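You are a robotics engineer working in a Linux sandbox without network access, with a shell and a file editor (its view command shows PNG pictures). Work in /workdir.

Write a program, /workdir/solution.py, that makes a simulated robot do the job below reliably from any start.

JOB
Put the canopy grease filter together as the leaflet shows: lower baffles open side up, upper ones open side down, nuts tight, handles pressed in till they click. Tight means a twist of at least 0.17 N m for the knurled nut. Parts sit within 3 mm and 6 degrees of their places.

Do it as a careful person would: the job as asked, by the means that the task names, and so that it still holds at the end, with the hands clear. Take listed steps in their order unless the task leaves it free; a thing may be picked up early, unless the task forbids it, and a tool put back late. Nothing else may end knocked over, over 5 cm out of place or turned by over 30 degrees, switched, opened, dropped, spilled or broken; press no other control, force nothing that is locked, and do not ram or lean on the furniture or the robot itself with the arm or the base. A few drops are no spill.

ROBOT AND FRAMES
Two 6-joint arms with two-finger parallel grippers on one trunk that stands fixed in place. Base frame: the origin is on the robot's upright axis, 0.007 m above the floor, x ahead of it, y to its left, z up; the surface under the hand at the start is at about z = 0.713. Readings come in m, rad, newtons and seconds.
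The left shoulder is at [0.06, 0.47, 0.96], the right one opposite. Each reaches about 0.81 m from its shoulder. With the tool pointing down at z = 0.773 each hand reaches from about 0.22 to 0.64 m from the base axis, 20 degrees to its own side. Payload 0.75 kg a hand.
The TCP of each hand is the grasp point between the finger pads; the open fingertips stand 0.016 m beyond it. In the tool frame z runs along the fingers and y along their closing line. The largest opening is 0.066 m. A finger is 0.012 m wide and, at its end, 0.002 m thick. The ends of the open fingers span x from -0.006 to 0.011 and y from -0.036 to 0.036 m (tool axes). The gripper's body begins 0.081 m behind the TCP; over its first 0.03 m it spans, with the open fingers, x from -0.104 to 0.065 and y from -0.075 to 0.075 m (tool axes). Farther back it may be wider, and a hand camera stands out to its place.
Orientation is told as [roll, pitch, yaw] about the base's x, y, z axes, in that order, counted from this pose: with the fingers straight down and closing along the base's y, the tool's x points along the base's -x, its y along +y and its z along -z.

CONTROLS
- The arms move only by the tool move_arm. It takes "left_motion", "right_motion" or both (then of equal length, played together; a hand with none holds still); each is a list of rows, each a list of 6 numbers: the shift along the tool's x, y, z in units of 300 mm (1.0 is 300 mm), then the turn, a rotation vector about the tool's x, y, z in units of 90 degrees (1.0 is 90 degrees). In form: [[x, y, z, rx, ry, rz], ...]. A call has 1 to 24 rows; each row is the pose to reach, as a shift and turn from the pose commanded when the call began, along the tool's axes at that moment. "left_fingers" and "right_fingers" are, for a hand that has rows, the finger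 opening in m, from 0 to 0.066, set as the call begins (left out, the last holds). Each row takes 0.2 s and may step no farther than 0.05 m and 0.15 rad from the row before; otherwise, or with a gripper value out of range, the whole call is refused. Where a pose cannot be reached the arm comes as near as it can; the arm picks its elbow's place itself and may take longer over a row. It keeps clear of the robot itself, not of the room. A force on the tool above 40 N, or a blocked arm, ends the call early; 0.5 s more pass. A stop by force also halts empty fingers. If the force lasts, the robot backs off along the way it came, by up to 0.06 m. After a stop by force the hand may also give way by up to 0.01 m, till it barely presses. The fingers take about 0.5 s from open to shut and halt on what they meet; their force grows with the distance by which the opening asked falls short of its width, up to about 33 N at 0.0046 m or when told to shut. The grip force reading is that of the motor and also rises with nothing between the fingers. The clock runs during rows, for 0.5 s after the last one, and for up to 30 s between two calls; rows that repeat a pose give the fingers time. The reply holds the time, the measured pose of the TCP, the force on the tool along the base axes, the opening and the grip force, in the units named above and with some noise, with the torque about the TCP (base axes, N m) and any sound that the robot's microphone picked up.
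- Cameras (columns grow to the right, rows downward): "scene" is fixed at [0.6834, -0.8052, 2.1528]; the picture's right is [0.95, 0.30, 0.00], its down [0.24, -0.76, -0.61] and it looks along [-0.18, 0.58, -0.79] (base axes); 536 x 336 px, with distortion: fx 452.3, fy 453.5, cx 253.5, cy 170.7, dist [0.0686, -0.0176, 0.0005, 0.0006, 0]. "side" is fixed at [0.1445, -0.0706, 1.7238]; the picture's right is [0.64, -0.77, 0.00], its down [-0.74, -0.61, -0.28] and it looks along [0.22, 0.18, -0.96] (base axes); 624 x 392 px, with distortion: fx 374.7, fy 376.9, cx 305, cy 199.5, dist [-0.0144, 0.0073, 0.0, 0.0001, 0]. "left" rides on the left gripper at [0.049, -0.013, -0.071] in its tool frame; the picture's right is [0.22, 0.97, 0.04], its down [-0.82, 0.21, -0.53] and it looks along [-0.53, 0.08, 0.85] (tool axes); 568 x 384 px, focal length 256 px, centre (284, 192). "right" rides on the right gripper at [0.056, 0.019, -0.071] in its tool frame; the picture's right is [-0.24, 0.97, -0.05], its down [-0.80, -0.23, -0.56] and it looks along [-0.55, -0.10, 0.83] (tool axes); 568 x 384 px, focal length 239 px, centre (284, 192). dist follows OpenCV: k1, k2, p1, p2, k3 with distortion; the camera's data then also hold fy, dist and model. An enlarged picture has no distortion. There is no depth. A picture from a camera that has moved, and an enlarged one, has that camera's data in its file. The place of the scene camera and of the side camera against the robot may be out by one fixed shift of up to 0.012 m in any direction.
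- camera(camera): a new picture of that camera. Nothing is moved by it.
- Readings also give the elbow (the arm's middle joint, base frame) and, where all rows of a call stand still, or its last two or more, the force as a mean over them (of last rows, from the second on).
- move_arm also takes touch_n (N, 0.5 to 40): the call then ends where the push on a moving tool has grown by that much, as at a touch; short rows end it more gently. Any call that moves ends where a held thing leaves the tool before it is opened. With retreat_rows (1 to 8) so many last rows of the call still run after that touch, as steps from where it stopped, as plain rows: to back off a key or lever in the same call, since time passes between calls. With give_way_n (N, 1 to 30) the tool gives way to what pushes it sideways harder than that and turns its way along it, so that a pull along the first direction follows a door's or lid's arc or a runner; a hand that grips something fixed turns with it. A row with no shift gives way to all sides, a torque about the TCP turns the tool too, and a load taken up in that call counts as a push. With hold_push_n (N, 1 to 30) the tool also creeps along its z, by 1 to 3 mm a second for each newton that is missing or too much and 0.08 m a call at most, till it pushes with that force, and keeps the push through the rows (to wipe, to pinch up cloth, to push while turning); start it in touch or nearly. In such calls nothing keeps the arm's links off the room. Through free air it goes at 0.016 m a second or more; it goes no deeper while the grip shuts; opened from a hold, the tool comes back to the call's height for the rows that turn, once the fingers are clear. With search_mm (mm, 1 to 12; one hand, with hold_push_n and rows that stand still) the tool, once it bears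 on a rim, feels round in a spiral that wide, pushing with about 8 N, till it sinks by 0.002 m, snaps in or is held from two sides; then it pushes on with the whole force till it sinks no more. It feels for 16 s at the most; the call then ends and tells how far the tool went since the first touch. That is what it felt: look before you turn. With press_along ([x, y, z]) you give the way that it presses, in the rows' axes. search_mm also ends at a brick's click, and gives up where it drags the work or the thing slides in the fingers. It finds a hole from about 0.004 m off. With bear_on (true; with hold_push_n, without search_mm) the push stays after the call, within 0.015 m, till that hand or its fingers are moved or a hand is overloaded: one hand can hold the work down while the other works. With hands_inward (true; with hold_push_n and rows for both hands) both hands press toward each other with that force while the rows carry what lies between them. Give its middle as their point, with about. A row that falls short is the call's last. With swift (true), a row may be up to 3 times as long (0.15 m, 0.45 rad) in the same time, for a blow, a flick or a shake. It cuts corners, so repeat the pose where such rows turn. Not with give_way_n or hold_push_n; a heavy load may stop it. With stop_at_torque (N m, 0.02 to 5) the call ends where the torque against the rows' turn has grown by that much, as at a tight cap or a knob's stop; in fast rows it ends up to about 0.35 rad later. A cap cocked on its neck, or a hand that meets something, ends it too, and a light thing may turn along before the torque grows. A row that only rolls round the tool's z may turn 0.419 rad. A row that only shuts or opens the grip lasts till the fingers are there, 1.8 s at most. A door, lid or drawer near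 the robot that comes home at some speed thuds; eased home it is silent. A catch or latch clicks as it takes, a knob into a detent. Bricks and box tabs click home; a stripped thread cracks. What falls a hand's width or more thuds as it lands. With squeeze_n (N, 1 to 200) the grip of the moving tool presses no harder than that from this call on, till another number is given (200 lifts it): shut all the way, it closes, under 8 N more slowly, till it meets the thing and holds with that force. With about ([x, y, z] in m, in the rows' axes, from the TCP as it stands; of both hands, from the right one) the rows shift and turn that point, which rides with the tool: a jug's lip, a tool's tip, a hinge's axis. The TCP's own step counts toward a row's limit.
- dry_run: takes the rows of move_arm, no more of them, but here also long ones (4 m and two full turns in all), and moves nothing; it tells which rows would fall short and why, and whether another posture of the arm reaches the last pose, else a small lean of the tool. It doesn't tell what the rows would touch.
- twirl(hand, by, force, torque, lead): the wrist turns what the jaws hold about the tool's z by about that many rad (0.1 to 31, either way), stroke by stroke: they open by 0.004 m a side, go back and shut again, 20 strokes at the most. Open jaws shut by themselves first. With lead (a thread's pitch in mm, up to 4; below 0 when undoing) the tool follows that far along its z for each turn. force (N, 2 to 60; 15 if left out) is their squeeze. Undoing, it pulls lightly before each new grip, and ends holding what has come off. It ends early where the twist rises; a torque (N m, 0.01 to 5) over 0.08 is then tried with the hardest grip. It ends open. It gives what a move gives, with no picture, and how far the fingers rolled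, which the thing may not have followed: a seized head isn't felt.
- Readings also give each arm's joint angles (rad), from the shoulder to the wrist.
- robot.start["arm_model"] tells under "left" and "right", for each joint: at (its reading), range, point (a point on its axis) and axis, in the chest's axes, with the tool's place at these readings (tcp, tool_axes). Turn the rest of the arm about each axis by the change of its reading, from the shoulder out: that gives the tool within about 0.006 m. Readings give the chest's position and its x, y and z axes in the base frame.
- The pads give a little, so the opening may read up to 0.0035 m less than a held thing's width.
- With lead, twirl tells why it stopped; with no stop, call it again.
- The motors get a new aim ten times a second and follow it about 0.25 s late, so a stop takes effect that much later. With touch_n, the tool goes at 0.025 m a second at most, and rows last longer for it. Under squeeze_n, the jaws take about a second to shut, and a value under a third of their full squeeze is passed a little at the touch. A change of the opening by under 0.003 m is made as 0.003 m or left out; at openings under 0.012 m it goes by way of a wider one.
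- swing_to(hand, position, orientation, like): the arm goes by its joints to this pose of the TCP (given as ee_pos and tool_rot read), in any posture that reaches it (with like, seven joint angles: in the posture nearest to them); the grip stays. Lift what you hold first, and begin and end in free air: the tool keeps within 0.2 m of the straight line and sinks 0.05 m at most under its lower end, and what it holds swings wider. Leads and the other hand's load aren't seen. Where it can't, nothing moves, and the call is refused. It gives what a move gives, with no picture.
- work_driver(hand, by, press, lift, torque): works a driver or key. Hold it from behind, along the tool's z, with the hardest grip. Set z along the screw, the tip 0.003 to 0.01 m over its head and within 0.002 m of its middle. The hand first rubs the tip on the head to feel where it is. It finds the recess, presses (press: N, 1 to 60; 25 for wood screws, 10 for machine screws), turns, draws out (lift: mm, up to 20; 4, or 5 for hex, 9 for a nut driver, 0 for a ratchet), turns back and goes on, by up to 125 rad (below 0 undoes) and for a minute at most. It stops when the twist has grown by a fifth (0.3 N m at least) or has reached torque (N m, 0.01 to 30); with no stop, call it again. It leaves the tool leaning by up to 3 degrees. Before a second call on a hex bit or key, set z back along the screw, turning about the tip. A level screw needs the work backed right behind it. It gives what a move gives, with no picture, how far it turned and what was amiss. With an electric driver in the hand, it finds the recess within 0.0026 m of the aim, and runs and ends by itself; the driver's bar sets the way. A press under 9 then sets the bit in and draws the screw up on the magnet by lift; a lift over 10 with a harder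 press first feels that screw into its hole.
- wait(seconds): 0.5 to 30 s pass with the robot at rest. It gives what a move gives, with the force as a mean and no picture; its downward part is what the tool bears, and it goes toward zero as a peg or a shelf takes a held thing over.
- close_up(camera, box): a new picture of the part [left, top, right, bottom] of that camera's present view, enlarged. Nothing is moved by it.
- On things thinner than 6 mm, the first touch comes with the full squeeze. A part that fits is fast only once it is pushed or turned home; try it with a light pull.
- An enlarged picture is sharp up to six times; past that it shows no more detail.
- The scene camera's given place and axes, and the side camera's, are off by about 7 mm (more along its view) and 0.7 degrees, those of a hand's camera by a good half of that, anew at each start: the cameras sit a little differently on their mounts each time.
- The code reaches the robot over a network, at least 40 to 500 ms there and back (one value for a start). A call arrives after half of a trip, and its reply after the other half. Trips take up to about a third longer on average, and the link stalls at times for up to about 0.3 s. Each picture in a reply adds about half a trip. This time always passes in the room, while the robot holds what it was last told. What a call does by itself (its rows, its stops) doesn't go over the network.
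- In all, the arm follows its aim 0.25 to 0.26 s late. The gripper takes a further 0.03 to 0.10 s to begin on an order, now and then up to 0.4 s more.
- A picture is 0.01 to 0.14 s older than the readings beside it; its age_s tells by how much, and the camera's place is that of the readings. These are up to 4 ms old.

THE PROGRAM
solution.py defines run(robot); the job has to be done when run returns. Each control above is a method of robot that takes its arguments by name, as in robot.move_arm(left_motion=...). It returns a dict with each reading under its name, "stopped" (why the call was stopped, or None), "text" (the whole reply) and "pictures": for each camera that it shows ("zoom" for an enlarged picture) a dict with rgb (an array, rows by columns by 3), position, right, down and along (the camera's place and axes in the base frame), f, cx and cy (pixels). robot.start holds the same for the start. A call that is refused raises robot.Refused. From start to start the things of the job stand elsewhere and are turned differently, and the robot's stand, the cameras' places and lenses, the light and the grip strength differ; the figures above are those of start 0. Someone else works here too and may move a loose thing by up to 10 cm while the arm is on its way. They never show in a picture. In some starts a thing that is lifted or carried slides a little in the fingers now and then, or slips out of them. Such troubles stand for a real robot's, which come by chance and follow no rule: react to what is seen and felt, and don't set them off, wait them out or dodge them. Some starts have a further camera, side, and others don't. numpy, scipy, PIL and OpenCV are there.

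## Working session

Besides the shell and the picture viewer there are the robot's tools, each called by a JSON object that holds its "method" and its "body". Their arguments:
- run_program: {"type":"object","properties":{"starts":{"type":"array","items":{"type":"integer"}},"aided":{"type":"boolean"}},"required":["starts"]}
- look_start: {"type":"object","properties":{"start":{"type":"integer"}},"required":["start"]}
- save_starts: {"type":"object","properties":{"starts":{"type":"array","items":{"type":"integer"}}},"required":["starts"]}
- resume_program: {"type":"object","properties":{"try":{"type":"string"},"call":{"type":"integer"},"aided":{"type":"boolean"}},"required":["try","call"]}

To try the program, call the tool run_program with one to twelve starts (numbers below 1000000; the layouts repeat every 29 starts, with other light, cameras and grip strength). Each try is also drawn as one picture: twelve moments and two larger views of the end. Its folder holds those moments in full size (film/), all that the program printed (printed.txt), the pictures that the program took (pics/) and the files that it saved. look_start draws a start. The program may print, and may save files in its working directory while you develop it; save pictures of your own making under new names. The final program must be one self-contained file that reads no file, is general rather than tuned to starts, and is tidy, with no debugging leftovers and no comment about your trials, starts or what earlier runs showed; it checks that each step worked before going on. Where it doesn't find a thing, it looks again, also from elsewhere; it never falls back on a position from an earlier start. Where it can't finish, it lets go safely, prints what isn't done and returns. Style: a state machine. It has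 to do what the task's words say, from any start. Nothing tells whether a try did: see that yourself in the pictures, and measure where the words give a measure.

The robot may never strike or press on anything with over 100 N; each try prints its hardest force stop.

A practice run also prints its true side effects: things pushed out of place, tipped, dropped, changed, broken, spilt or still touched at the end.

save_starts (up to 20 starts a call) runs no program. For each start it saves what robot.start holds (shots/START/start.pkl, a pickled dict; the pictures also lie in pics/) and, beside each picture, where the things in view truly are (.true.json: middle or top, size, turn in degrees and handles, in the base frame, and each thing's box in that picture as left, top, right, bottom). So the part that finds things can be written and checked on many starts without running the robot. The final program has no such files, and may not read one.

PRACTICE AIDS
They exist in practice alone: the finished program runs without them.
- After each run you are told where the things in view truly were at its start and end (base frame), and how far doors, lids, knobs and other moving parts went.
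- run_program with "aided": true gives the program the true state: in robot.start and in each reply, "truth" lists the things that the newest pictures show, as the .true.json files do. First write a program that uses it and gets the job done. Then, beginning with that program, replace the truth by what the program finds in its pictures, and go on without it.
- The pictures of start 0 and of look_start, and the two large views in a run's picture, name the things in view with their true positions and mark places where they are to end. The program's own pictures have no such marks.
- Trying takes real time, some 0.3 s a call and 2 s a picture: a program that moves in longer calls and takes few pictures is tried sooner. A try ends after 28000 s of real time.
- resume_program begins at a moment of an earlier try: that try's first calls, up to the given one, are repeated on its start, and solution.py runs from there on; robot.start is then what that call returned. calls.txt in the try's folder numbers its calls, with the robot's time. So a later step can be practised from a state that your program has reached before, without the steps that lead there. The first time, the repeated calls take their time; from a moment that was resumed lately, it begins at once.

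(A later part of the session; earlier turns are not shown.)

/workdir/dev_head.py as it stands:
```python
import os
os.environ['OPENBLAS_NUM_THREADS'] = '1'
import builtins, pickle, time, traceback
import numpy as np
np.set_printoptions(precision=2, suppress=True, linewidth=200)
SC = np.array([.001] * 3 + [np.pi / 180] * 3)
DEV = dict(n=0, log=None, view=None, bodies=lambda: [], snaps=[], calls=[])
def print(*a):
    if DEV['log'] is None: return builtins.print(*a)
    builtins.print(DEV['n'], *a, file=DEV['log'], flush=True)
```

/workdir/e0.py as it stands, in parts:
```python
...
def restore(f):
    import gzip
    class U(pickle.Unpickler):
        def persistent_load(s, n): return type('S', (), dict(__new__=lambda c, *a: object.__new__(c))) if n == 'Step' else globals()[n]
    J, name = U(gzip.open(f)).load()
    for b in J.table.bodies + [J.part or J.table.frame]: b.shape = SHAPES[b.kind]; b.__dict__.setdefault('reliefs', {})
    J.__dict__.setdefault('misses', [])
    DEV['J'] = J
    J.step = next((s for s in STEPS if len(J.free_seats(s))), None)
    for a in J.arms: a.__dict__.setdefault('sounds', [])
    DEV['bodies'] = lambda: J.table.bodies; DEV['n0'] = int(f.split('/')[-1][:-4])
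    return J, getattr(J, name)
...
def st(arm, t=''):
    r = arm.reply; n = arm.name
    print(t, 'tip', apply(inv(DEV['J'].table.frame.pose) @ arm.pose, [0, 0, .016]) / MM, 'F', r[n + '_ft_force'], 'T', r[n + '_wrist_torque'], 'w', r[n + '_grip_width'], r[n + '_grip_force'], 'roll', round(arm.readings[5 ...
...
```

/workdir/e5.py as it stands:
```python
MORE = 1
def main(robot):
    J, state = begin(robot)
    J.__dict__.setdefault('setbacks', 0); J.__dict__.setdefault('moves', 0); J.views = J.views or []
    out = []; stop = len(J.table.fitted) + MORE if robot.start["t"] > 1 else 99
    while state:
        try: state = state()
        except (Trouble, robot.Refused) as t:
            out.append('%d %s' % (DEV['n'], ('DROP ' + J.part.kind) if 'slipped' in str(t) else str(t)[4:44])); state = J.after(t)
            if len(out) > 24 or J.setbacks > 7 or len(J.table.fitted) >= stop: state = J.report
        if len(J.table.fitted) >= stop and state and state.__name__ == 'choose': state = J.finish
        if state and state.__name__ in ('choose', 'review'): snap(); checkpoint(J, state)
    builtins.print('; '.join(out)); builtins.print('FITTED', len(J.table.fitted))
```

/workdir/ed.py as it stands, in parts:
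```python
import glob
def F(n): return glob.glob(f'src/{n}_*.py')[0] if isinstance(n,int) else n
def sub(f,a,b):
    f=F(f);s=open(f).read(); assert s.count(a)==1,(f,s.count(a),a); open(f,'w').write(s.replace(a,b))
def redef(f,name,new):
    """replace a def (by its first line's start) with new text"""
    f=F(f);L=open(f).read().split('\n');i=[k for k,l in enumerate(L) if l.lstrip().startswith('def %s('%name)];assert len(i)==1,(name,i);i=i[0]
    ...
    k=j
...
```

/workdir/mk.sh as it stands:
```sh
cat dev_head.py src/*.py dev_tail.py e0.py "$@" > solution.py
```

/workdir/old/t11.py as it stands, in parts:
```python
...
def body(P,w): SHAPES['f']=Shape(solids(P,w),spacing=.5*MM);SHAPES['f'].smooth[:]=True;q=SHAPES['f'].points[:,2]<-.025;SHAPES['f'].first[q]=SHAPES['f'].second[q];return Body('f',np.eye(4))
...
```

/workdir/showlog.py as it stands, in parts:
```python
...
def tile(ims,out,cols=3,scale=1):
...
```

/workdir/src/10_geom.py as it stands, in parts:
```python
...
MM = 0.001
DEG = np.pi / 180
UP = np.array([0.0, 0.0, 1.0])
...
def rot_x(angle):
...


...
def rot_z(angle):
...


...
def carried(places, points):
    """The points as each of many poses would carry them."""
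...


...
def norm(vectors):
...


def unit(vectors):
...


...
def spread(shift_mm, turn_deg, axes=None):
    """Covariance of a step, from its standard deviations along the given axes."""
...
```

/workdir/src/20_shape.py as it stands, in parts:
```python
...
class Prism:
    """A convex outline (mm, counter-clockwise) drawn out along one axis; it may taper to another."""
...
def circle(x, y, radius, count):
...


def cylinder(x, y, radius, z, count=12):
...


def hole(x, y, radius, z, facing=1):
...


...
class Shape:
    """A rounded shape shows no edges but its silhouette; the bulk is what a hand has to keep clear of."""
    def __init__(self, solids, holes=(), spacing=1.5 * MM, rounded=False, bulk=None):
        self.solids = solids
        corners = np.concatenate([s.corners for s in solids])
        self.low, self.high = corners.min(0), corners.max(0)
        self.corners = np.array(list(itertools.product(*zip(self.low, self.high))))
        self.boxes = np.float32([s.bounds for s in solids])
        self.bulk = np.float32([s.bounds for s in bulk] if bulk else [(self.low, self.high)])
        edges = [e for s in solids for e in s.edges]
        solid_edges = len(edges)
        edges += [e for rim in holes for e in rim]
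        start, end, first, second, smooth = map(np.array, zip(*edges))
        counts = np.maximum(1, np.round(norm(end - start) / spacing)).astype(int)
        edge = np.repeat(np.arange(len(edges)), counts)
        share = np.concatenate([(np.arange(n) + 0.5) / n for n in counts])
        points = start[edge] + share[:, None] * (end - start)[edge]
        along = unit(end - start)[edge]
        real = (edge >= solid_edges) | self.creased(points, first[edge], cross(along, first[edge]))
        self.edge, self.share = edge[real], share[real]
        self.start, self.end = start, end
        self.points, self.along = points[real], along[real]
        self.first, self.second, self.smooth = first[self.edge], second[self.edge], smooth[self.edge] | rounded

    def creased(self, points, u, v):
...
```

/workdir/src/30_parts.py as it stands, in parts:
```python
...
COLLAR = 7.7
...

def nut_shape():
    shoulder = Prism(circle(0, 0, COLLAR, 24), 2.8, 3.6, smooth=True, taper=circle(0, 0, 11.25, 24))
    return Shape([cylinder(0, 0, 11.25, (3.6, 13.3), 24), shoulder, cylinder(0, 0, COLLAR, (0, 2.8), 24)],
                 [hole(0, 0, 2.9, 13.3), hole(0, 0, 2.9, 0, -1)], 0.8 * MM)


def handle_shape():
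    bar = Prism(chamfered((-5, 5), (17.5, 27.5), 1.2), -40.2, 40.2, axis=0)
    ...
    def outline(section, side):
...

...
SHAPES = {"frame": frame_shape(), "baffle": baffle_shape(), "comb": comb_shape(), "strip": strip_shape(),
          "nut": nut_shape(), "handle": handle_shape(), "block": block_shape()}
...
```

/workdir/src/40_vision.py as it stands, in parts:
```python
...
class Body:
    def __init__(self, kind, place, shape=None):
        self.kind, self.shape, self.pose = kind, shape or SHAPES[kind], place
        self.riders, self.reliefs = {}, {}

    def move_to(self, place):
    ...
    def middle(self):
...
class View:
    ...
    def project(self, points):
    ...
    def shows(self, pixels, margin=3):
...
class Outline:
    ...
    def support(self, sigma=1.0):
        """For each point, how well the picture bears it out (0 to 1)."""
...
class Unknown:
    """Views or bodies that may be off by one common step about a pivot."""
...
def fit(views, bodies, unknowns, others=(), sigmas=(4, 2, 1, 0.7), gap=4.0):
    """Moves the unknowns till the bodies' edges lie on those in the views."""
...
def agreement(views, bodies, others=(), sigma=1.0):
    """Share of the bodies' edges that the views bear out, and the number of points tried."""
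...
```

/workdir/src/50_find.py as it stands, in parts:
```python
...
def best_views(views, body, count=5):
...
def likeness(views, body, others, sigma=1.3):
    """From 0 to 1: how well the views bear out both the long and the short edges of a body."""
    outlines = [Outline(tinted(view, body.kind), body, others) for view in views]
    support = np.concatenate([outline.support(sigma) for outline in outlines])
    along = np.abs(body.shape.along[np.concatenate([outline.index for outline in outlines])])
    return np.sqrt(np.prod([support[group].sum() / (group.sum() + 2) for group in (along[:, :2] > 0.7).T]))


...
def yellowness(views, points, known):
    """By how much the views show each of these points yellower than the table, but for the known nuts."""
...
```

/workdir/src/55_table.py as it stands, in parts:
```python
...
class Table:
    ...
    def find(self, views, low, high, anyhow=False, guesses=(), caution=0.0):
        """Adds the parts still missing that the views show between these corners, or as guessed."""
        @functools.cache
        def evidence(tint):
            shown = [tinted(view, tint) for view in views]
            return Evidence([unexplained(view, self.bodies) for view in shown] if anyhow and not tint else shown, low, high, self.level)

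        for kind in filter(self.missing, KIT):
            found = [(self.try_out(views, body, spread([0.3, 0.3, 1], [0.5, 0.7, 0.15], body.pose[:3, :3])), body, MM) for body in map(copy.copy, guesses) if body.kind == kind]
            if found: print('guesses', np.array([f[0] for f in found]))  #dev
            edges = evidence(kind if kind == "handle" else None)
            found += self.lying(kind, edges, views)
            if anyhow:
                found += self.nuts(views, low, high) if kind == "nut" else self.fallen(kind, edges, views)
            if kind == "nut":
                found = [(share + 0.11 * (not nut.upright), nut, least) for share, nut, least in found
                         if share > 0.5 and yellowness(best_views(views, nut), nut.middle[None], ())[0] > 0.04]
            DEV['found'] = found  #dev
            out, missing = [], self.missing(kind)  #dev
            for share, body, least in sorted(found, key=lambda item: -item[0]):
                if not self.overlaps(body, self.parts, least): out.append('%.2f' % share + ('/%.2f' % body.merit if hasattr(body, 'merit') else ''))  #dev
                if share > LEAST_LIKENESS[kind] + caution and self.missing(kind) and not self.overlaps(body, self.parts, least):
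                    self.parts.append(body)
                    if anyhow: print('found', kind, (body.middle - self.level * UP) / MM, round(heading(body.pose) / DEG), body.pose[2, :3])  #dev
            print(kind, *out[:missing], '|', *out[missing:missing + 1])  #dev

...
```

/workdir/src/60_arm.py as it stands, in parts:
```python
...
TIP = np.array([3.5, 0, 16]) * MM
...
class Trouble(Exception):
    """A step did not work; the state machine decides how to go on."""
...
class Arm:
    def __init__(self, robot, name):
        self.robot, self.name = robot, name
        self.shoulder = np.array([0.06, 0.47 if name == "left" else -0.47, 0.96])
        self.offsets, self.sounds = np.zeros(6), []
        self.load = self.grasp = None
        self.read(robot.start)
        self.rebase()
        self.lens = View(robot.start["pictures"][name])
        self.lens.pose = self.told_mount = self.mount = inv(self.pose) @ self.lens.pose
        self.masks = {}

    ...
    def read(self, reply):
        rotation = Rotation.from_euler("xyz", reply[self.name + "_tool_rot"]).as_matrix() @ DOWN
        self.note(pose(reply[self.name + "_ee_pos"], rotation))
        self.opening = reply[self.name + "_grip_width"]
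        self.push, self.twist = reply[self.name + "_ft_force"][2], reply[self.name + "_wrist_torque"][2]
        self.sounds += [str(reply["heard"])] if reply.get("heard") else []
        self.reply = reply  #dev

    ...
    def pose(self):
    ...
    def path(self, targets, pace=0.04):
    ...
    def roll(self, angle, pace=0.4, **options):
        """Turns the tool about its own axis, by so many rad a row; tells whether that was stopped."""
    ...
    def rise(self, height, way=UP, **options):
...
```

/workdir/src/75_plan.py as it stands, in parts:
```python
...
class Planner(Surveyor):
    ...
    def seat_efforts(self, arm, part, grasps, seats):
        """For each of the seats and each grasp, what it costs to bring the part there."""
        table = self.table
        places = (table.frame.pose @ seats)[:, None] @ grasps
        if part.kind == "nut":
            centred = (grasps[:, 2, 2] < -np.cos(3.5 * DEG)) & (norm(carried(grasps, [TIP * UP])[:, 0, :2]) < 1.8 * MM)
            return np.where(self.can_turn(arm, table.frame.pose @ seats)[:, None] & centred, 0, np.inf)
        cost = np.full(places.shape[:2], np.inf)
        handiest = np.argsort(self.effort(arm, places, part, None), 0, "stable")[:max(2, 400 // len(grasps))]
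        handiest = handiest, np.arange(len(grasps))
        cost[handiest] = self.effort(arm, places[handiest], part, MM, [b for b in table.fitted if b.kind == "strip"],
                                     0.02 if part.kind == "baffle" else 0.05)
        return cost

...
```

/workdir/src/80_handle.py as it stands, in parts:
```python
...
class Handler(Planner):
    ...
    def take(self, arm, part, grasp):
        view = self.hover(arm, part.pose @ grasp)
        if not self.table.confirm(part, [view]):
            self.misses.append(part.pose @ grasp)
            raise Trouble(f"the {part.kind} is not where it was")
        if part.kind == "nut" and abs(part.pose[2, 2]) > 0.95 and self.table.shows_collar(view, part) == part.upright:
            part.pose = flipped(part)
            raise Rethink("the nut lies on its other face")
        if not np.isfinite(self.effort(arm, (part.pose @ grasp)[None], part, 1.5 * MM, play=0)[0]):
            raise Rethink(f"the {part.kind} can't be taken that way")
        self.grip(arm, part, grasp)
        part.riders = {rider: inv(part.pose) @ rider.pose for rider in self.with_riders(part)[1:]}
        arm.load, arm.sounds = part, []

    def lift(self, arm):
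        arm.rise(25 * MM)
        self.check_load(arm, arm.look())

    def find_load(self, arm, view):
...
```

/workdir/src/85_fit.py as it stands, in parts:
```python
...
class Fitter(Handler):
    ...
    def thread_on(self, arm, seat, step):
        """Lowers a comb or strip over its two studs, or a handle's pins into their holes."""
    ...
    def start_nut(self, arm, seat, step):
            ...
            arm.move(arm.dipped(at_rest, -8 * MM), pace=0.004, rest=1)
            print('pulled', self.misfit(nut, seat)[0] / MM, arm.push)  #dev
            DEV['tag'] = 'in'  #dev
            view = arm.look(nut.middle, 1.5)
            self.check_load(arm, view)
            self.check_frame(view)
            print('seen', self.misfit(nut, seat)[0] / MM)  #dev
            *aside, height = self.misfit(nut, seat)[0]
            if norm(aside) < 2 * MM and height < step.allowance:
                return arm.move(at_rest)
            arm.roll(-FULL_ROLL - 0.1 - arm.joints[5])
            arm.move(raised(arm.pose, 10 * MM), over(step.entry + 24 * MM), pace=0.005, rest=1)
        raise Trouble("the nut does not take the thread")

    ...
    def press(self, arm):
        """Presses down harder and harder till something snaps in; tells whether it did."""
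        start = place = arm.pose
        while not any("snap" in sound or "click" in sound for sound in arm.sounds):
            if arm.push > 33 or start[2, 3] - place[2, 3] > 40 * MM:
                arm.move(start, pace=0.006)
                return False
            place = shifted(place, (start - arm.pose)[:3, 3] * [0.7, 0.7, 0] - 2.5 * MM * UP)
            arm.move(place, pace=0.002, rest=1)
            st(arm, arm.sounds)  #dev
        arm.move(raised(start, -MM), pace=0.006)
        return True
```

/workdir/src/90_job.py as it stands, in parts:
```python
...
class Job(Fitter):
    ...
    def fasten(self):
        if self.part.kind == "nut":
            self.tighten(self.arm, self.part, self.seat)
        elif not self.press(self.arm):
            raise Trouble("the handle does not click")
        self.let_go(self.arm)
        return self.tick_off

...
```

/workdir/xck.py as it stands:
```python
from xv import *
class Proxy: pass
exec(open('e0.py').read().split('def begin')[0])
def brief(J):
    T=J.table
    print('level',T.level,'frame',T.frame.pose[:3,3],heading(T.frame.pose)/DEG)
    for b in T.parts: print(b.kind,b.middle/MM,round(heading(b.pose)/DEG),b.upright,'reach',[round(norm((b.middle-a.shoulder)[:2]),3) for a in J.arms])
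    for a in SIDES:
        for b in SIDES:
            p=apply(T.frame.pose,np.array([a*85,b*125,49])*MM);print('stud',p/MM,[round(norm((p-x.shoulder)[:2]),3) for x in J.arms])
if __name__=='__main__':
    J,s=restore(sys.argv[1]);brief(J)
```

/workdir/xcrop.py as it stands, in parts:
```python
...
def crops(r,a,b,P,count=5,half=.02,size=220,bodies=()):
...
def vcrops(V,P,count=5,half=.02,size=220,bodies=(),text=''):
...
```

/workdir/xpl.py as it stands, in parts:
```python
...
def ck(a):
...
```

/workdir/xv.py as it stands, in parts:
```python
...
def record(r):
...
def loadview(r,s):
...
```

View /workdir/tmp/a.png

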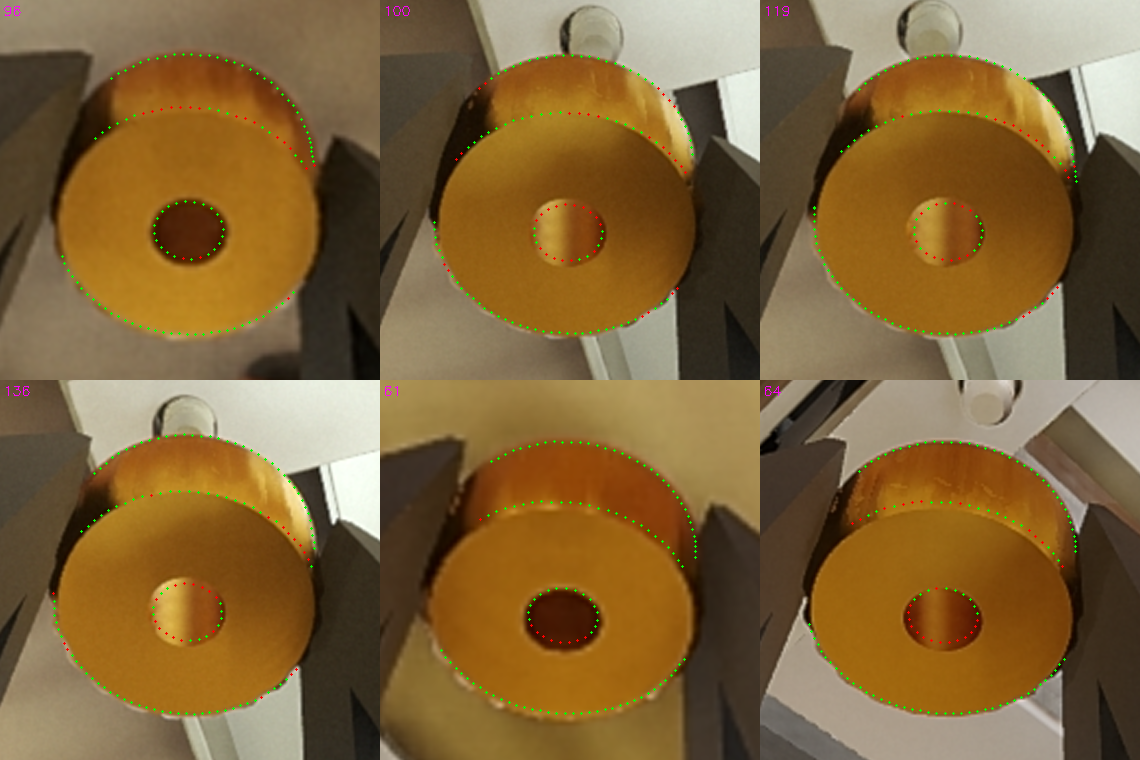

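```bash
cd /workdir && cat xv.py | head -30; cat > xnd.py <<'EOF'
from xcrop import *
def mk(H=13.3,b=3.6,c=2.8,r=11.25,h=2.9,C=7.7):
    sh=Prism(circle(0,0,C,24),c,b,smooth=True,taper=circle(0,0,r,24))
    return Shape([cylinder(0,0,r,(b,H),24),sh,cylinder(0,0,C,(0,c),24)],[hole(0,0,h,H),hole(0,0,h,0,-1)],0.8*MM)
held=[]
for r in ('028_start0','028_start5','028_start15','028_start13','028_start8'):
    for s in record(r)['snaps']:
        if s['tag']=='over':
            nuts=[Body(*b) for b in s['bodies'] if b[0]=='nut']
            if not nuts: continue
            b=min(nuts,key=lambda b:norm(b.middle-s['pose'][:3,3]))
            if norm(b.middle-s['pose'][:3,3])<.105:
                v=loadview(r,s)
                if v.focal>400: held.append((v,b.pose@pose([0,0,.0118])))
def score_held(**k):
    S=mk(**k);o=[]
    for v,top in held:
        b=Body('nut',top@pose([0,0,-S.high[2]]),S);u=Unknown(b,spread(1,.3),b.middle);fit([v],[b],[u],sigmas=(3,2,1,.7));o.append(agreement([v],[b],sigma=.8)[0])
    return round(np.mean(o),3)
def table_case(r,a,b,P):
    J,_=ck('%s:%d'%(r,a)) ;return J
if __name__=='__main__':
  print(len(held))
  for b in (3.6,3,2.5,2,1.5,1): print('body',round(13.3-b,1),[score_held(b=b,c=b-.5,h=3.25,r=r) for r in (11,11.25,11.5)])
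  print([score_held(b=2,c=1.5,h=h) for h in (2.9,3,3.1,3.2,3.3,3.4)])
EOF
python xnd.py
```

```text
import glob,sys
for f in ['dev_head.py']+sorted(glob.glob('src/*.py')): exec(compile(open(f).read(),f,'exec'))
import json
from showlog import tile
def rundir(r): return sorted(glob.glob(f'runs/{r}*' if '_' not in str(r) else f'runs/{r}'))[-1]
import functools
@functools.lru_cache(4)
def record(r):
    R=pickle.load(open(rundir(r)+'/rec.pkl','rb'));fs=sorted(glob.glob(rundir(r)+'/pics/*_zoom.png'),key=lambda f:int(f.split('/')[-1].split('_')[0]))
    ns=[c[0] for c in R['calls'] if c[1]=='close_up'];R['files']=dict(zip(ns,fs[-len(ns):]));return R
def loadview(r,s):
    f=record(r)['files'][s['n']][:-4];p=json.load(open(f+'.json'));p['rgb']=cv2.imread(f+'.png')[...,::-1];v=View(p,s['pose']);v.n=s['n'];v.cam=s['cam']
    v.free=cv2.resize(np.unpackbits(s['free'],1)[:,:v.size[0]//4],tuple(v.size),interpolation=cv2.INTER_NEAREST);return v
def draw(view,bodies,text='',s=1,labels=None):
    im=cv2.resize(view.rgb,None,fx=s,fy=s,interpolation=cv2.INTER_CUBIC)
    fr=cv2.resize(view.free,None,fx=s,fy=s,interpolation=cv2.INTER_NEAREST)
    im[(fr==0)]=np.minimum(im[fr==0].astype(int)+[0,0,40],255)
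    for k,b in enumerate(bodies):
        o=Outline(view,b,bodies,3.0)
        for p,g in zip(o.pixels,o.support()):
            x,y=((p+.5)*s).astype(int);im[y:y+1,x:x+1]=(0,255,0) if g>.5 else (255,0,0)
        if labels and len(o): cv2.putText(im,labels[k],tuple((o.pixels.mean(0)*s).astype(int).tolist()),0,0.4,(0,0,255),1)
    cv2.putText(im,text,(3,15),0,0.5,(255,0,255),1);return im
13
body 9.7 [np.float64(0.604), np.float64(0.619), np.float64(0.627)]
body 10.3 [np.float64(0.633), np.float64(0.619), np.float64(0.627)]
body 10.8 [np.float64(0.64), np.float64(0.645), np.float64(0.633)]
body 11.3 [np.float64(0.696), np.float64(0.656), np.float64(0.626)]
body 11.8 [np.float64(0.694), np.float64(0.684), np.float64(0.652)]
body 12.3 [np.float64(0.639), np.float64(0.653), np.float64(0.649)]
[np.float64(0.616), np.float64(0.61), np.float64(0.627), np.float64(0.645), np.float64(0.668), np.float64(0.681)]
```

```bash
cd /workdir && cat > /tmp/c.py <<'EOF'
import sys; sys.path.insert(0,'.')
from xcrop import *
ims=[]
for r,a,b,P,c in (('036_start6',0,70,(562.7,281.2,10),'028/6:509'),('037_start13',0,11,(359.7,35.6,11),'028/13:736')):
    J,_=ck(c);ims+=crops(r,a,b,np.array(P)*MM+J.table.level*UP,4,.018,280)
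r='038_start15'
for s in record(r)['snaps']:
    if 30<=s['n']<=41:
        v=loadview(r,s);nuts=[Body(*b) for b in s['bodies'] if b[0]=='nut']
        b=min(nuts,key=lambda b:norm(b.middle-v.pose[:3,3]))
        ims+=vcrops([v],b.middle,1,.018,280,[b])
tile(ims,'tmp/a.png',4,1)
EOF
python /tmp/c.py
```

```text
(no output)
```

View /workdir/tmp/a.png

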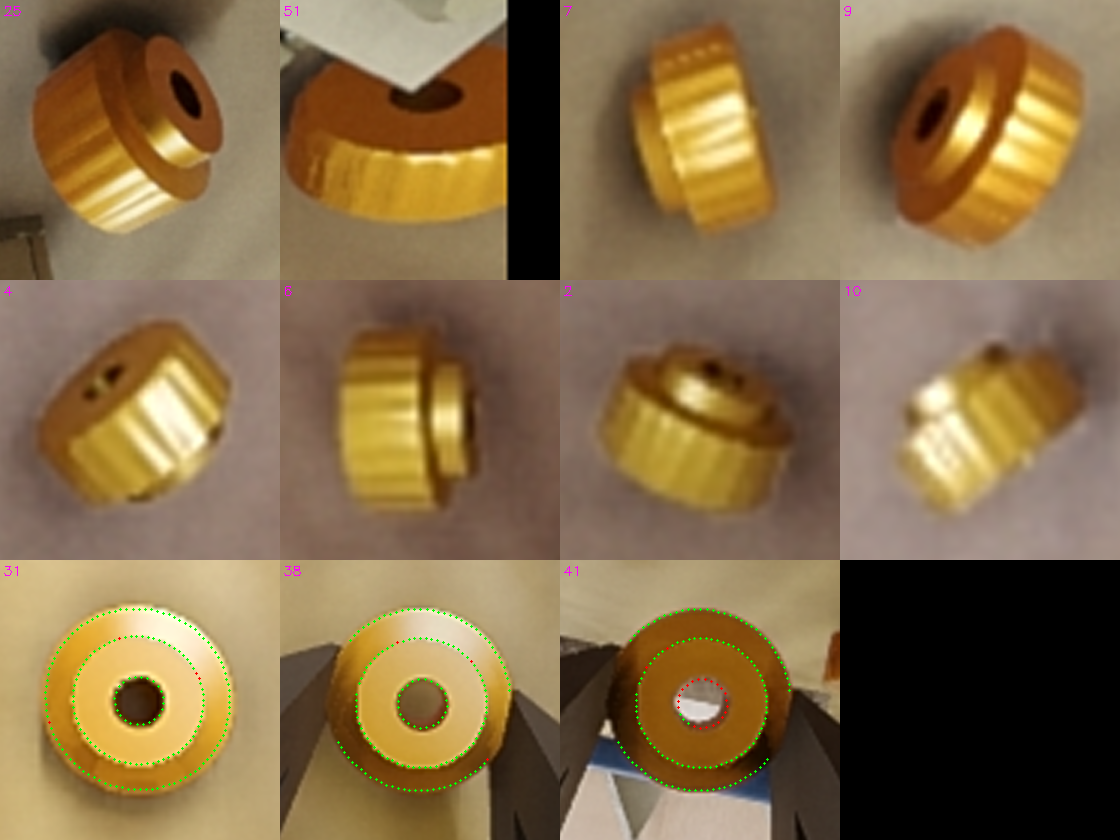

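```bash
cd /workdir && cat > /tmp/c.py <<'EOF'
import sys; sys.path.insert(0,'.')
from xnd import *
def mk(H=13.3,b=3.6,c=2.8,r=11.25,h=2.9,C=7.7,rt=11.25,hb=2.9):
    sh=Prism(circle(0,0,C,24),c,b,smooth=True,taper=circle(0,0,r,24))
    return Shape([Prism(circle(0,0,r,24),b,H,smooth=True,taper=circle(0,0,rt,24)),sh,cylinder(0,0,C,(0,c),24)],[hole(0,0,h,H),hole(0,0,hb,0,-1)],0.8*MM)
rim=[]
for r,a,b,P,hd,c in (('036_start6',0,30,(562.7,281.2,10),-58,'028/6:509'),('037_start13',0,11,(359.7,35.6,11),68,'028/13:736')):
    J,_=ck(c);P=np.array(P)*MM+J.table.level*UP
    for s in record(r)['snaps']:
        if a<=s['n']<=b:
            v=loadview(r,s)
            if v.shows(v.project(P[None]),25)[0] and norm(v.pose[:3,3]-P)<.25: rim.append((v,pose(P,rot_z(hd*DEG)@rot_x(np.pi/2))))
def score(k):
    S=mk(**k);o=[];t=[];p=[]
    for v,top in held:
        b=Body('nut',top@pose([0,0,-S.high[2]]),S);u=Unknown(b,spread(1.5,1),b.middle);fit([v],[b],[u],sigmas=(3,2,1,.7),gap=3);o.append(agreement([v],[b],sigma=.8)[0]);t.append(u.total[3:]@v.pose[:3,0]/DEG)
    for v,m in rim:
        b=Body('nut',m@pose([0,0,-S.high[2]/2]),S);u=Unknown(b,spread(1.5,2),b.middle);fit([v],[b],[u],sigmas=(3,2,1,.7),gap=2);p.append(agreement([v],[b],sigma=.5)[0])
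    return np.array([np.mean(o),np.mean(p),np.mean(t)])
k=dict(H=13.8,b=3.2,c=2.6,r=11.25,h=3.25,C=7.7,rt=11.1,hb=3.1)
print(len(rim),score({}),score(k))
best=score(k)
for it,d in enumerate((.4,.3,.15)):
    for n in k:
        for s in (d,-d):
            q=dict(k);q[n]+=s
            if q['c']>q['b']-.1: continue
            x=score(q)
            if x[:2].sum()>best[:2].sum(): best,k=x,q;break
    print({n:round(v,2) for n,v in k.items()},best)
EOF
time python /tmp/c.py
```

```text
8 [0.66 0.66 0.59] [0.76 0.58 1.48]
{'H': 13.4, 'b': 3.6, 'c': 3.0, 'r': 11.65, 'h': 3.25, 'C': 7.7, 'rt': 10.7, 'hb': 3.1} [ 0.84  0.65 -0.59]
{'H': 13.4, 'b': 3.9, 'c': 3.0, 'r': 11.65, 'h': 3.25, 'C': 7.7, 'rt': 10.7, 'hb': 3.1} [ 0.85  0.68 -0.19]
{'H': 13.55, 'b': 3.9, 'c': 3.15, 'r': 11.5, 'h': 3.25, 'C': 7.7, 'rt': 10.7, 'hb': 2.95} [0.85 0.7  0.08]
real	0m6.706s
user	0m6.641s
sys	0m0.064s
```

```bash
cd /workdir && cat > /tmp/p.py <<'EOF'
import sys; sys.path.insert(0,'.')
from ed import *
redef(30,'nut_shape','''
def nut_shape():
    head = Prism(circle(0, 0, 11.5, 24), 3.9, 13.5, smooth=True, taper=circle(0, 0, 10.7, 24))
    shoulder = Prism(circle(0, 0, COLLAR, 24), 3.1, 3.9, smooth=True, taper=circle(0, 0, 11.5, 24))
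    return Shape([head, shoulder, cylinder(0, 0, COLLAR, (0, 3.1), 24)],
                 [hole(0, 0, 3.25, 13.5), hole(0, 0, 3, 0, -1)], 0.8 * MM)
''')
sub(75,"-np.cos(3.5 * DEG)) & (norm(carried(grasps, [TIP * UP])[:, 0, :2]) < 1.8 * MM)","-np.cos(5 * DEG)) & (norm(carried(grasps, [TIP * UP])[:, 0, :2]) < 2.5 * MM)")
sub(85,"norm(aside) < 2 * MM and","norm(aside) < 5 * MM and")
EOF
python /tmp/p.py; cat xnut.py | head -30; python xnut.py 2>&1 | tail -30 | cut -c1-150
```

```text
from xrev import *
from xcrop import vcrops
C=[('028_start%d'%s,n) for s,ns in ((1,[306]),(6,[506,577,698,849,969]),(13,[695,734]),(15,[597]),(3,[627])) for n in ns]
if len(sys.argv)>1: C=[(a.split(':')[0].replace('/','_start'),int(a.split(':')[1])) for a in sys.argv[1:]]
ims=[];DEV['log']=open('/dev/null','w')
for r,n in C:
    n=min(k for _,k in cases(r) if k>=n)
    J,vs,lo,hi=case(r,n);T=J.table
    for p in T.of_kind('nut'):
        if not T.lies_flat(p): T.parts.remove(p)
    old=list(T.parts);t=time.time();T.update(vs,lo,hi,J.guesses())
    f=sorted(DEV['found'],key=lambda i:-i[0]);best={}
    for s,b,_ in f: best.setdefault((round(getattr(b,'merit',0),2),round(np.arccos(b.pose[2,2])/DEG/45)*45),round(s,2))
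    builtins.print(r[9:],n,'%.0fs'%(time.time()-t),[((b.middle-T.level*UP)/MM).round().tolist() for b in T.parts if b not in old],' '.join('%.2f/%d:%.2f'%(*k,v) for k,v in list(best.items())[:6]))
    b=f[0][1];ims+=vcrops(vs,b.middle,3,size=150,bodies=[b],text=r[9:])
tile(ims,'tmp/a.png',9,1)
1 308 3s [[366.0, -48.0, 11.0]] 0.05/90:0.81 0.25/90:0.80 0.04/180:0.73 0.05/180:0.72 0.25/180:0.71 0.04/90:0.68
6 509 5s [[563.0, 282.0, 9.0]] 0.26/90:0.92 0.09/90:0.72 0.26/180:0.71 0.08/135:0.71 0.08/45:0.64 0.07/45:0.63
6 580 3s [[549.0, 289.0, 6.0], [573.0, 263.0, 7.0]] 0.21/0:0.82 0.06/0:0.82 0.00/0:0.82 0.23/0:0.81 0.11/180:0.72 0.06/180:0.71
6 700 6s [[490.0, 252.0, 7.0]] 0.14/45:0.77 0.24/180:0.76 0.14/135:0.76 0.14/90:0.76 0.14/180:0.75 0.24/90:0.71
6 851 6s [[303.0, 67.0, 21.0]] 0.06/135:0.77 0.05/180:0.77 0.05/45:0.76 0.00/0:0.75 0.17/0:0.75 0.05/90:0.72
6 971 7s [[568.0, 301.0, 4.0]] 0.25/0:0.81 0.08/0:0.80 0.00/0:0.76 0.25/180:0.69 0.08/180:0.69 0.08/45:0.66
13 698 5s [[367.0, -5.0, 7.0]] 0.00/0:0.83 0.21/0:0.82 0.21/180:0.68 0.13/90:0.63
13 736 8s [[360.0, 36.0, 11.0]] 0.22/90:0.96 0.22/180:0.72 0.07/90:0.61 0.00/0:0.56 0.22/0:0.55
15 601 4s [[539.0, 231.0, 4.0]] 0.25/180:0.90 0.13/180:0.90 0.15/0:0.79 0.13/0:0.72 0.25/0:0.71 0.00/0:0.67
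3 633 4s [[383.0, 393.0, 6.0]] 0.00/0:0.83 0.13/0:0.83 0.13/180:0.70
```

View /workdir/tmp/a.png

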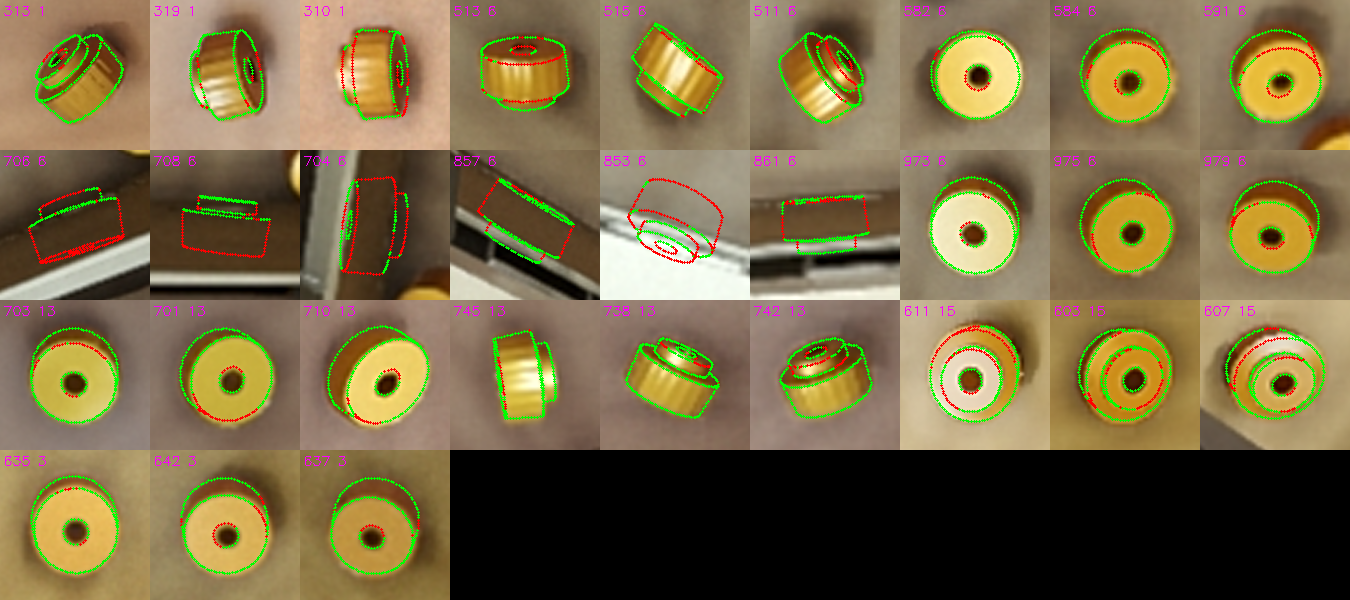

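```bash
cd /workdir && sed 's/^ims=\[\];/from xnd import mk\nSHAPES["nut"]=mk()\nims=[];/; s/tmp\/a.png/tmp\/b.png/' xnut.py > xnut2.py; python xnut2.py 2>&1 | tail -30 | cut -c1-150; cat xrev.py | head -24
```

```text
1 308 3s [[366.0, -48.0, 11.0]] 0.25/90:0.80 0.03/90:0.79 0.06/90:0.79 0.05/90:0.77 0.04/180:0.71 0.25/180:0.70
6 509 5s [[563.0, 282.0, 9.0]] 0.26/90:0.92 0.09/90:0.74 0.26/180:0.70 0.08/135:0.70 0.07/45:0.64 0.06/135:0.62
6 580 4s [[573.0, 264.0, 6.0], [549.0, 288.0, 6.0]] 0.23/0:0.88 0.00/0:0.88 0.05/0:0.88 0.07/0:0.88 0.16/0:0.88 0.21/0:0.87
6 700 5s [[490.0, 250.0, 8.0]] 0.14/90:0.75 0.14/45:0.74 0.24/180:0.72 0.14/135:0.70 0.24/90:0.69 0.19/45:0.68
6 851 5s [[259.0, 111.0, 6.0]] 0.05/0:0.83 0.17/0:0.83 0.00/0:0.82 0.06/135:0.75 0.06/90:0.71 0.17/180:0.66
6 971 6s [[568.0, 301.0, 3.0]] 0.25/0:0.87 0.09/0:0.86 0.07/0:0.86 0.00/0:0.81 0.25/180:0.71 0.09/180:0.71
13 698 5s [[367.0, -5.0, 7.0]] 0.21/0:0.89 0.00/0:0.89 0.21/180:0.69 0.16/45:0.64
13 736 7s [[360.0, 36.0, 11.0]] 0.22/90:0.94 0.22/180:0.73 0.06/45:0.70 0.06/135:0.70 0.06/90:0.67 0.00/0:0.59
15 601 4s [[539.0, 231.0, 4.0]] 0.25/180:0.88 0.13/180:0.88 0.25/0:0.69 0.25/90:0.67 0.13/90:0.65 0.00/0:0.63
3 633 4s [[383.0, 393.0, 6.0]] 0.14/0:0.90 0.00/0:0.90 0.14/180:0.72
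from xck import *
from t14 import ortho
def cases(pat):
    out=[]
    for d in sorted(glob.glob('runs/'+pat)):
        r=d.split('/')[1]
        sn=record(r)['snaps']
        for n in sorted(int(f.split('/')[-1][:-4]) for f in glob.glob(d+'/ck/*.pkl')):
            if restore(f'{d}/ck/{n}.pkl')[1].__name__=='review': out.append((r,n))
    return out
def case(r,n,stage=0):
    J,s=restore(f'runs/{r}/ck/{n}.pkl')
    L=[l.split() for l in open(f'runs/{r}/log.txt')];L=[l for l in L if len(l)>3 and l[1]=='review' and int(l[0])>n]
    end=int(L[stage][0])
    vs=[loadview(r,s) for s in record(r)['snaps'] if n<s['n']<=end]
    T=J.table;part=J.part or T.frame
    if part in T.parts: T.parts.remove(part)
    reach=float(L[stage][2])+.06
    return J,vs,np.maximum(part.skin.min(0)[:2]-reach,WORK_LOW),np.minimum(part.skin.max(0)[:2]+reach,WORK_HIGH)
def plan(J,vs,new,text,c=None,half=.19,res=.001):
    T=J.table;c=(J.part or T.frame).middle if c is None else c
    z=np.mean([b.middle[2] for b in new]) if new else T.level+.015
    im,px=ortho(vs,z,c[:2]-half,c[:2]+half,res)
    for b in T.bodies:
```

```bash
cd /workdir && cat > /tmp/p.py <<'EOF'
import sys; sys.path.insert(0,'.')
from ed import *
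sub(20,"        self.first, self.second, self.smooth = first[self.edge], second[self.edge], smooth[self.edge] | rounded\n",
"        self.first, self.second = first[self.edge], second[self.edge]\n        self.smooth = smooth[self.edge] | rounded & (self.edge < solid_edges)\n")
sub(50,"""    along = np.abs(body.shape.along[np.concatenate([outline.index for outline in outlines])])
    return np.sqrt(np.prod([support[group].sum() / (group.sum() + 2) for group in (along[:, :2] > 0.7).T]))""",
"""    along = body.shape.along[np.concatenate([outline.index for outline in outlines]), :2]
    if body.kind == "nut":
        axes = [unit(view.project(body.middle) - view.project(body.pose[:3, 3])) for view in views]
        along = np.concatenate([np.c_[outline.run @ axis, outline.across @ axis] for outline, axis in zip(outlines, axes)])
    return np.sqrt(np.prod([support[group].sum() / (group.sum() + 2) for group in np.abs(along.T) > 0.7]))""")
EOF
python /tmp/p.py; cat > /tmp/c.py <<'EOF'
import sys; sys.path.insert(0,'.')
from xnd import *
def mk(H,b,c,r,h,C,rt,hb,t,rb):
    return Shape([cylinder(0,0,r,(b,H-t),24),cylinder(0,0,C,(0,H),24)],[hole(0,0,h,H),hole(0,0,hb,0,-1),hole(0,0,rt,H),hole(0,0,C,0,-1),hole(0,0,C+.2,c,-1),hole(0,0,rb,b-.3,-1)],0.8*MM,True)
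def hole(x, y, radius, z, facing=1):
    rim = np.c_[circle(x, y, radius, 24), np.full(24, z)] * MM
    inward = unit(np.array([x, y, z]) * MM - (rim + np.roll(rim, -1, 0)) / 2)
    return [(a, b, facing * UP, unit(facing * UP + 0.01 * side), False) for a, b, side in zip(rim, np.roll(rim, -1, 0), inward)]
def mk(H,b,c,r,h,C,rt,hb,t,rb):
    return Shape([cylinder(0,0,r,(b,H-t),24),cylinder(0,0,C,(0,b+1),24)],[hole(0,0,h,H),hole(0,0,hb,0,-1),hole(0,0,rt,H),hole(0,0,C,0,-1),hole(0,0,C+.2,c,-1),hole(0,0,rb,b-.3,-1)],0.8*MM,True)
rim=[];up=[]
for L,r,a,b,P,hd,c in ((rim,'036_start6',0,30,(562.7,281.2,10),-58,'028/6:509'),(rim,'037_start13',0,11,(359.7,35.6,11),68,'028/13:736'),(up,'028_start13',698,712,(367,-5,7),0,'028/13:736'),(up,'028_start6',580,592,(549,289,6),0,'028/6:509'),(up,'028_start3',633,645,(383,393,6),0,'028/3:633')):
    J,_=ck(c);P=np.array(P)*MM+J.table.level*UP
    for s in record(r)['snaps']:
        if a<=s['n']<=b:
            v=loadview(r,s)
            if v.shows(v.project(P[None]),25)[0] and norm(v.pose[:3,3]-P)<.25: L.append((v,pose(P,rot_z(hd*DEG)@rot_x(np.pi/2*(L is rim)))))
def score(k):
    S=mk(**k) if isinstance(k,dict) else k;o=[];t=[];p=[]
    for v,top in held:
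        b=Body('nut',top@pose([0,0,-S.high[2]]),S);u=Unknown(b,spread(1.5,1),b.middle);fit([v],[b],[u],sigmas=(3,2,1,.7),gap=3);o.append(agreement([v],[b],sigma=.8)[0]);t.append(u.total[3:]@v.pose[:3,0]/DEG)
    for v,m in rim+up:
        b=Body('nut',m@pose([0,0,-S.high[2]/2]),S);u=Unknown(b,spread(1.5,2),b.middle);fit([v],[b],[u],sigmas=(3,2,1,.7),gap=2);p.append(agreement([v],[b],sigma=.5)[0])
    return np.array([np.mean(o),np.mean(p[:len(rim)]),np.mean(p[len(rim):]),np.mean(t),np.std(t)])
k=dict(H=13.5,b=3.9,c=3.1,r=11.4,h=3.25,C=7.7,rt=10.8,hb=3.1,t=.6,rb=11)
import xnd
print(len(rim),len(up),score(xnd.mk()),score(SHAPES['nut']),score(k))
best=score(k)
for it,d in enumerate((.3,.2,.15)):
    for n in k:
        for s in (d,-d):
            q=dict(k);q[n]+=s
            if q['c']>q['b']-.1 or q['t']<0: continue
            x=score(q)
            if x[:3].sum()>best[:3].sum(): best,k=x,q;break
    print({n:round(v,2) for n,v in k.items()},best)
EOF
time python /tmp/c.py
```

```text
8 9 [0.66 0.66 0.8  0.59 0.91] [0.86 0.69 0.65 0.14 0.37] [0.79 0.63 0.7  0.78 0.4 ]
{'H': 13.8, 'b': 3.9, 'c': 3.1, 'r': 11.4, 'h': 3.25, 'C': 7.7, 'rt': 10.8, 'hb': 3.1, 't': 0.6, 'rb': 11.3} [0.8  0.67 0.7  0.42 0.33]
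{'H': 13.8, 'b': 3.9, 'c': 2.9, 'r': 11.2, 'h': 3.25, 'C': 7.7, 'rt': 10.8, 'hb': 2.9, 't': 0.4, 'rb': 11.5} [0.79 0.69 0.72 0.94 0.49]
{'H': 13.95, 'b': 4.05, 'c': 2.75, 'r': 11.2, 'h': 3.25, 'C': 7.55, 'rt': 10.8, 'hb': 2.75, 't': 0.55, 'rb': 11.35} [0.79 0.69 0.72 0.83 0.48]
real	0m11.367s
user	0m11.305s
sys	0m0.056s
```

```bash
cd /workdir && python - <<'EOF'
s=open('/tmp/c.py').read()
s=s[:s.index('k=dict(H=13.5')]+'''
def mk(H=13.5,b=3.9,c=3.1,r=11.5,h=3.25,C=7.7,rt=10.7,hb=3):
    sh=Prism(circle(0,0,C,24),c,b,smooth=True,taper=circle(0,0,r,24))
    return Shape([Prism(circle(0,0,r,24),b,H,smooth=True,taper=circle(0,0,rt,24)),sh,cylinder(0,0,C,(0,c),24)],[hole(0,0,h,H),hole(0,0,hb,0,-1)],0.8*MM)
for k in ({},dict(h=3.1),dict(h=2.95),dict(rt=10.95,h=3.1),dict(rt=10.95,h=3.1,b=3.4,c=2.8),dict(rt=10.95,r=11.3,h=3.1,b=3.2,c=2.7),dict(rt=11.2,r=11.2,h=3.1,b=2.7,c=2.5),dict(rt=11.1,r=11.5,h=3.1,b=3.4,c=2.8)): print(k,score(k))
'''
open('/tmp/c2.py','w').write(s)
EOF
python /tmp/c2.py
```

```text
{} [0.85 0.7  0.65 0.14 0.37]
{'h': 3.1} [0.82 0.69 0.66 0.09 0.41]
{'h': 2.95} [0.78 0.69 0.68 0.1  0.36]
{'rt': 10.95, 'h': 3.1} [0.78 0.68 0.74 1.2  0.28]
{'rt': 10.95, 'h': 3.1, 'b': 3.4, 'c': 2.8} [0.79 0.63 0.73 0.65 0.3 ]
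{'rt': 10.95, 'r': 11.3, 'h': 3.1, 'b': 3.2, 'c': 2.7} [0.76 0.61 0.73 1.05 0.25]
{'rt': 11.2, 'r': 11.2, 'h': 3.1, 'b': 2.7, 'c': 2.5} [0.69 0.53 0.77 1.42 0.98]
{'rt': 11.1, 'r': 11.5, 'h': 3.1, 'b': 3.4, 'c': 2.8} [0.76 0.63 0.76 1.35 0.25]
```

```bash
cd /workdir && cat > /tmp/p.py <<'EOF'
import sys; sys.path.insert(0,'.')
from ed import *
redef(30,'nut_shape','''
def nut_shape():
    head = Prism(circle(0, 0, 11.5, 24), 3.7, 13.5, smooth=True, taper=circle(0, 0, 10.85, 24))
    shoulder = Prism(circle(0, 0, COLLAR, 24), 3, 3.7, smooth=True, taper=circle(0, 0, 11.5, 24))
    return Shape([head, shoulder, cylinder(0, 0, COLLAR, (0, 3), 24)],
                 [hole(0, 0, 3.15, 13.5), hole(0, 0, 3, 0, -1)], 0.8 * MM)
''')
sub(20,"        self.first, self.second = first[self.edge], second[self.edge]\n        self.smooth = smooth[self.edge] | rounded & (self.edge < solid_edges)\n","        self.first, self.second, self.smooth = first[self.edge], second[self.edge], smooth[self.edge] | rounded\n")
EOF
python /tmp/p.py; python xnut.py 2>&1 | tail -30 | cut -c1-150; cat xsn.py | tail -20
```

```text
1 308 3s [[366.0, -48.0, 11.0]] 0.05/90:0.86 0.25/90:0.85 0.04/90:0.83 0.25/180:0.72 0.05/180:0.72 0.04/180:0.67
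6 509 5s [[563.0, 281.0, 9.0]] 0.26/90:0.95 0.26/180:0.69 0.06/90:0.61 0.00/0:0.58 0.26/0:0.56
6 580 3s [[548.0, 288.0, 6.0], [573.0, 264.0, 7.0]] 0.06/0:0.84 0.21/0:0.83 0.00/0:0.83 0.11/0:0.83 0.23/0:0.82 0.11/180:0.73
6 700 6s [[520.0, 267.0, 5.0]] 0.24/180:0.76 0.14/180:0.75 0.24/90:0.71 0.14/90:0.66 0.14/0:0.64 0.24/0:0.64
6 851 7s [[259.0, 111.0, 6.0]] 0.17/0:0.79 0.00/0:0.78 0.05/180:0.78 0.05/90:0.75 0.05/135:0.72 0.05/45:0.70
6 971 8s [[568.0, 301.0, 4.0]] 0.25/0:0.83 0.08/0:0.82 0.00/0:0.78 0.25/180:0.69 0.08/180:0.69 0.08/45:0.62
13 698 6s [[367.0, -5.0, 7.0]] 0.21/0:0.84 0.00/0:0.84 0.21/180:0.68 0.21/90:0.62
13 736 8s [[360.0, 36.0, 11.0]] 0.22/90:0.96 0.22/180:0.74 0.22/0:0.55 0.00/0:0.55
15 601 5s [[539.0, 231.0, 4.0]] 0.25/180:0.89 0.13/180:0.89 0.13/0:0.73 0.25/0:0.72 0.00/0:0.66 0.25/90:0.64
3 633 4s [[383.0, 393.0, 6.0]] 0.13/0:0.86 0.00/0:0.86 0.13/180:0.71 0.13/90:0.63
    for d in sorted(glob.glob('runs/'+pat))[::-1]:
        r=d[5:]
        if r[4:] in seen or not glob.glob(d+'/ck/*') or 'resume' in open(d+'/log.txt').read(200): continue
        seen.add(r[4:]);n=min(int(f.split('/')[-1][:-4]) for f in glob.glob(d+'/ck/*.pkl'))
        try: J,_=restore(f'{d}/ck/{n}.pkl')
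        except Exception as e: continue
        vs=[]
        for s in record(r)['snaps']:
            if s['n']<=n and s['cam']!='fixed':
                v=loadview(r,s);a=getattr(J,s['cam'])
                if v.focal<1.2*a.lens.focal:
                    p=json.load(open(record(r)['files'][s['n']][:-4]+'.json'));v.pose=a.forward(a.inverse(camera_pose(p)@inv(a.told_mount))+a.offsets)@a.mount;vs.append(v)
        yield r,J,vs
if __name__=='__main__':
  for r,J,vs in surveys(sys.argv[1]):
    T=J.table;old=T.of_kind('nut')
    for p in old: T.parts.remove(p)
    t=time.time();T.find(vs,WORK_LOW,WORK_HIGH);f=DEV['found']
    def best(p,up): return max([s for s,b,_ in f if norm(b.middle-p.middle)<.01 and b.upright==up],default=0)
    builtins.print(r,'%.0fs'%(time.time()-t),' '.join('%.2f/%.2f'%(best(p,1),best(p,0)) for p in old),'false %.2f %.2f'%max([(s,b.merit) for s,b,_ in f if min(norm(b.middle-p.middle) for p in old)>.015],default=(0,0)))
```

```bash
cd /workdir && cat > /tmp/p.py <<'EOF'
import sys; sys.path.insert(0,'.')
from ed import *
sub(55,"""                found = [(share + 0.11 * (not nut.upright), nut, least) for share, nut, least in found
                         if share > 0.5 and yellowness(best_views(views, nut), nut.middle[None], ())[0] > 0.04]
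""","""                found = [(share + nut_bonus(views, nut), nut, least) for share, nut, least in found if share > 0.5]
""")
open(F(50),'a').write('''

def nut_bonus(views, nut):
    """What to add to a nut's likeness for its colour, and for the faint edges of its collar."""
    yellow = yellowness(best_views(views, nut), nut.middle[None], ())[0]
    return np.interp(yellow, (0.035, 0.04, 0.15), (-1, -0.055, 0)) + 0.11 * (not nut.upright)
''')
sub(80,"        arm.load, arm.sounds = part, []\n","        arm.load = part\n")
sub(80,"        arm.rise(25 * MM)\n        self.check_load","        arm.rise(25 * MM)\n        arm.load.clicked = False\n        self.check_load")
sub(60,"self.offsets, self.sounds = np.zeros(6), []","self.offsets = np.zeros(6)")
sub(60,"""        self.sounds += [str(reply["heard"])] if reply.get("heard") else []
""","""        if self.load and any(word in str(reply.get("heard")) for word in ("snap", "click")):
            self.load.clicked = True
""")
sub(40,"        self.riders, self.reliefs = {}, {}\n","        self.riders, self.reliefs, self.clicked = {}, {}, False\n")
sub(85,'''while not any("snap" in sound or "click" in sound for sound in arm.sounds):''','while not arm.load.clicked:')
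sub(85,"st(arm, arm.sounds)  #dev","st(arm, arm.load.clicked)  #dev")
open(F(85),'a').write('''
    def click_in(self, arm, seat, step):
        for _ in range(3):
            if self.press(arm):
                return
            self.lift(arm)
            self.thread_on(arm, seat, step)
        raise Trouble("the handle does not click")
''')
sub(90,"""        elif not self.press(self.arm):
            raise Trouble("the handle does not click")
""","""        else:
            self.click_in(self.arm, self.seat, self.step)
""")
sub('e0.py',"b.__dict__.setdefault('reliefs', {})","b.__dict__.setdefault('reliefs', {}); b.__dict__.setdefault('clicked', False)")
EOF
python /tmp/p.py; sh mk.sh e5.py; grep -h "  <" runs/0[23]*/log.txt | cut -d' ' -f5- | sed 's/[0-9.]\+/N/g' | cut -c1-150 | sort | uniq -c | sort -rn | head -20
```

```text
     28 move_arm stopped in row N (left hand): the torque grew by the amount asked; the com 
     22 move_arm stopped in row N (left hand): the held thing left the tool; the commanded p 
      9 move_arm  snap
      4 move_arm stopped in row N (left hand): the force on the tool passed its limit at N  
      3 move_arm stopped in row N (right hand): the torque grew by the amount asked; the co 
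      3 move_arm stopped in row N (right hand): the held thing left the tool; the commanded  
      3 move_arm stopped in row N (left hand): the torque grew by the amount asked; the comm 
      2 move_arm stopped in row N (right hand): the force on the tool passed its limit at N 
      1 move_arm stopped in row N (left hand): the force on the tool passed its limit at N N (the readings are from after the stop); the commanded pose is now
```

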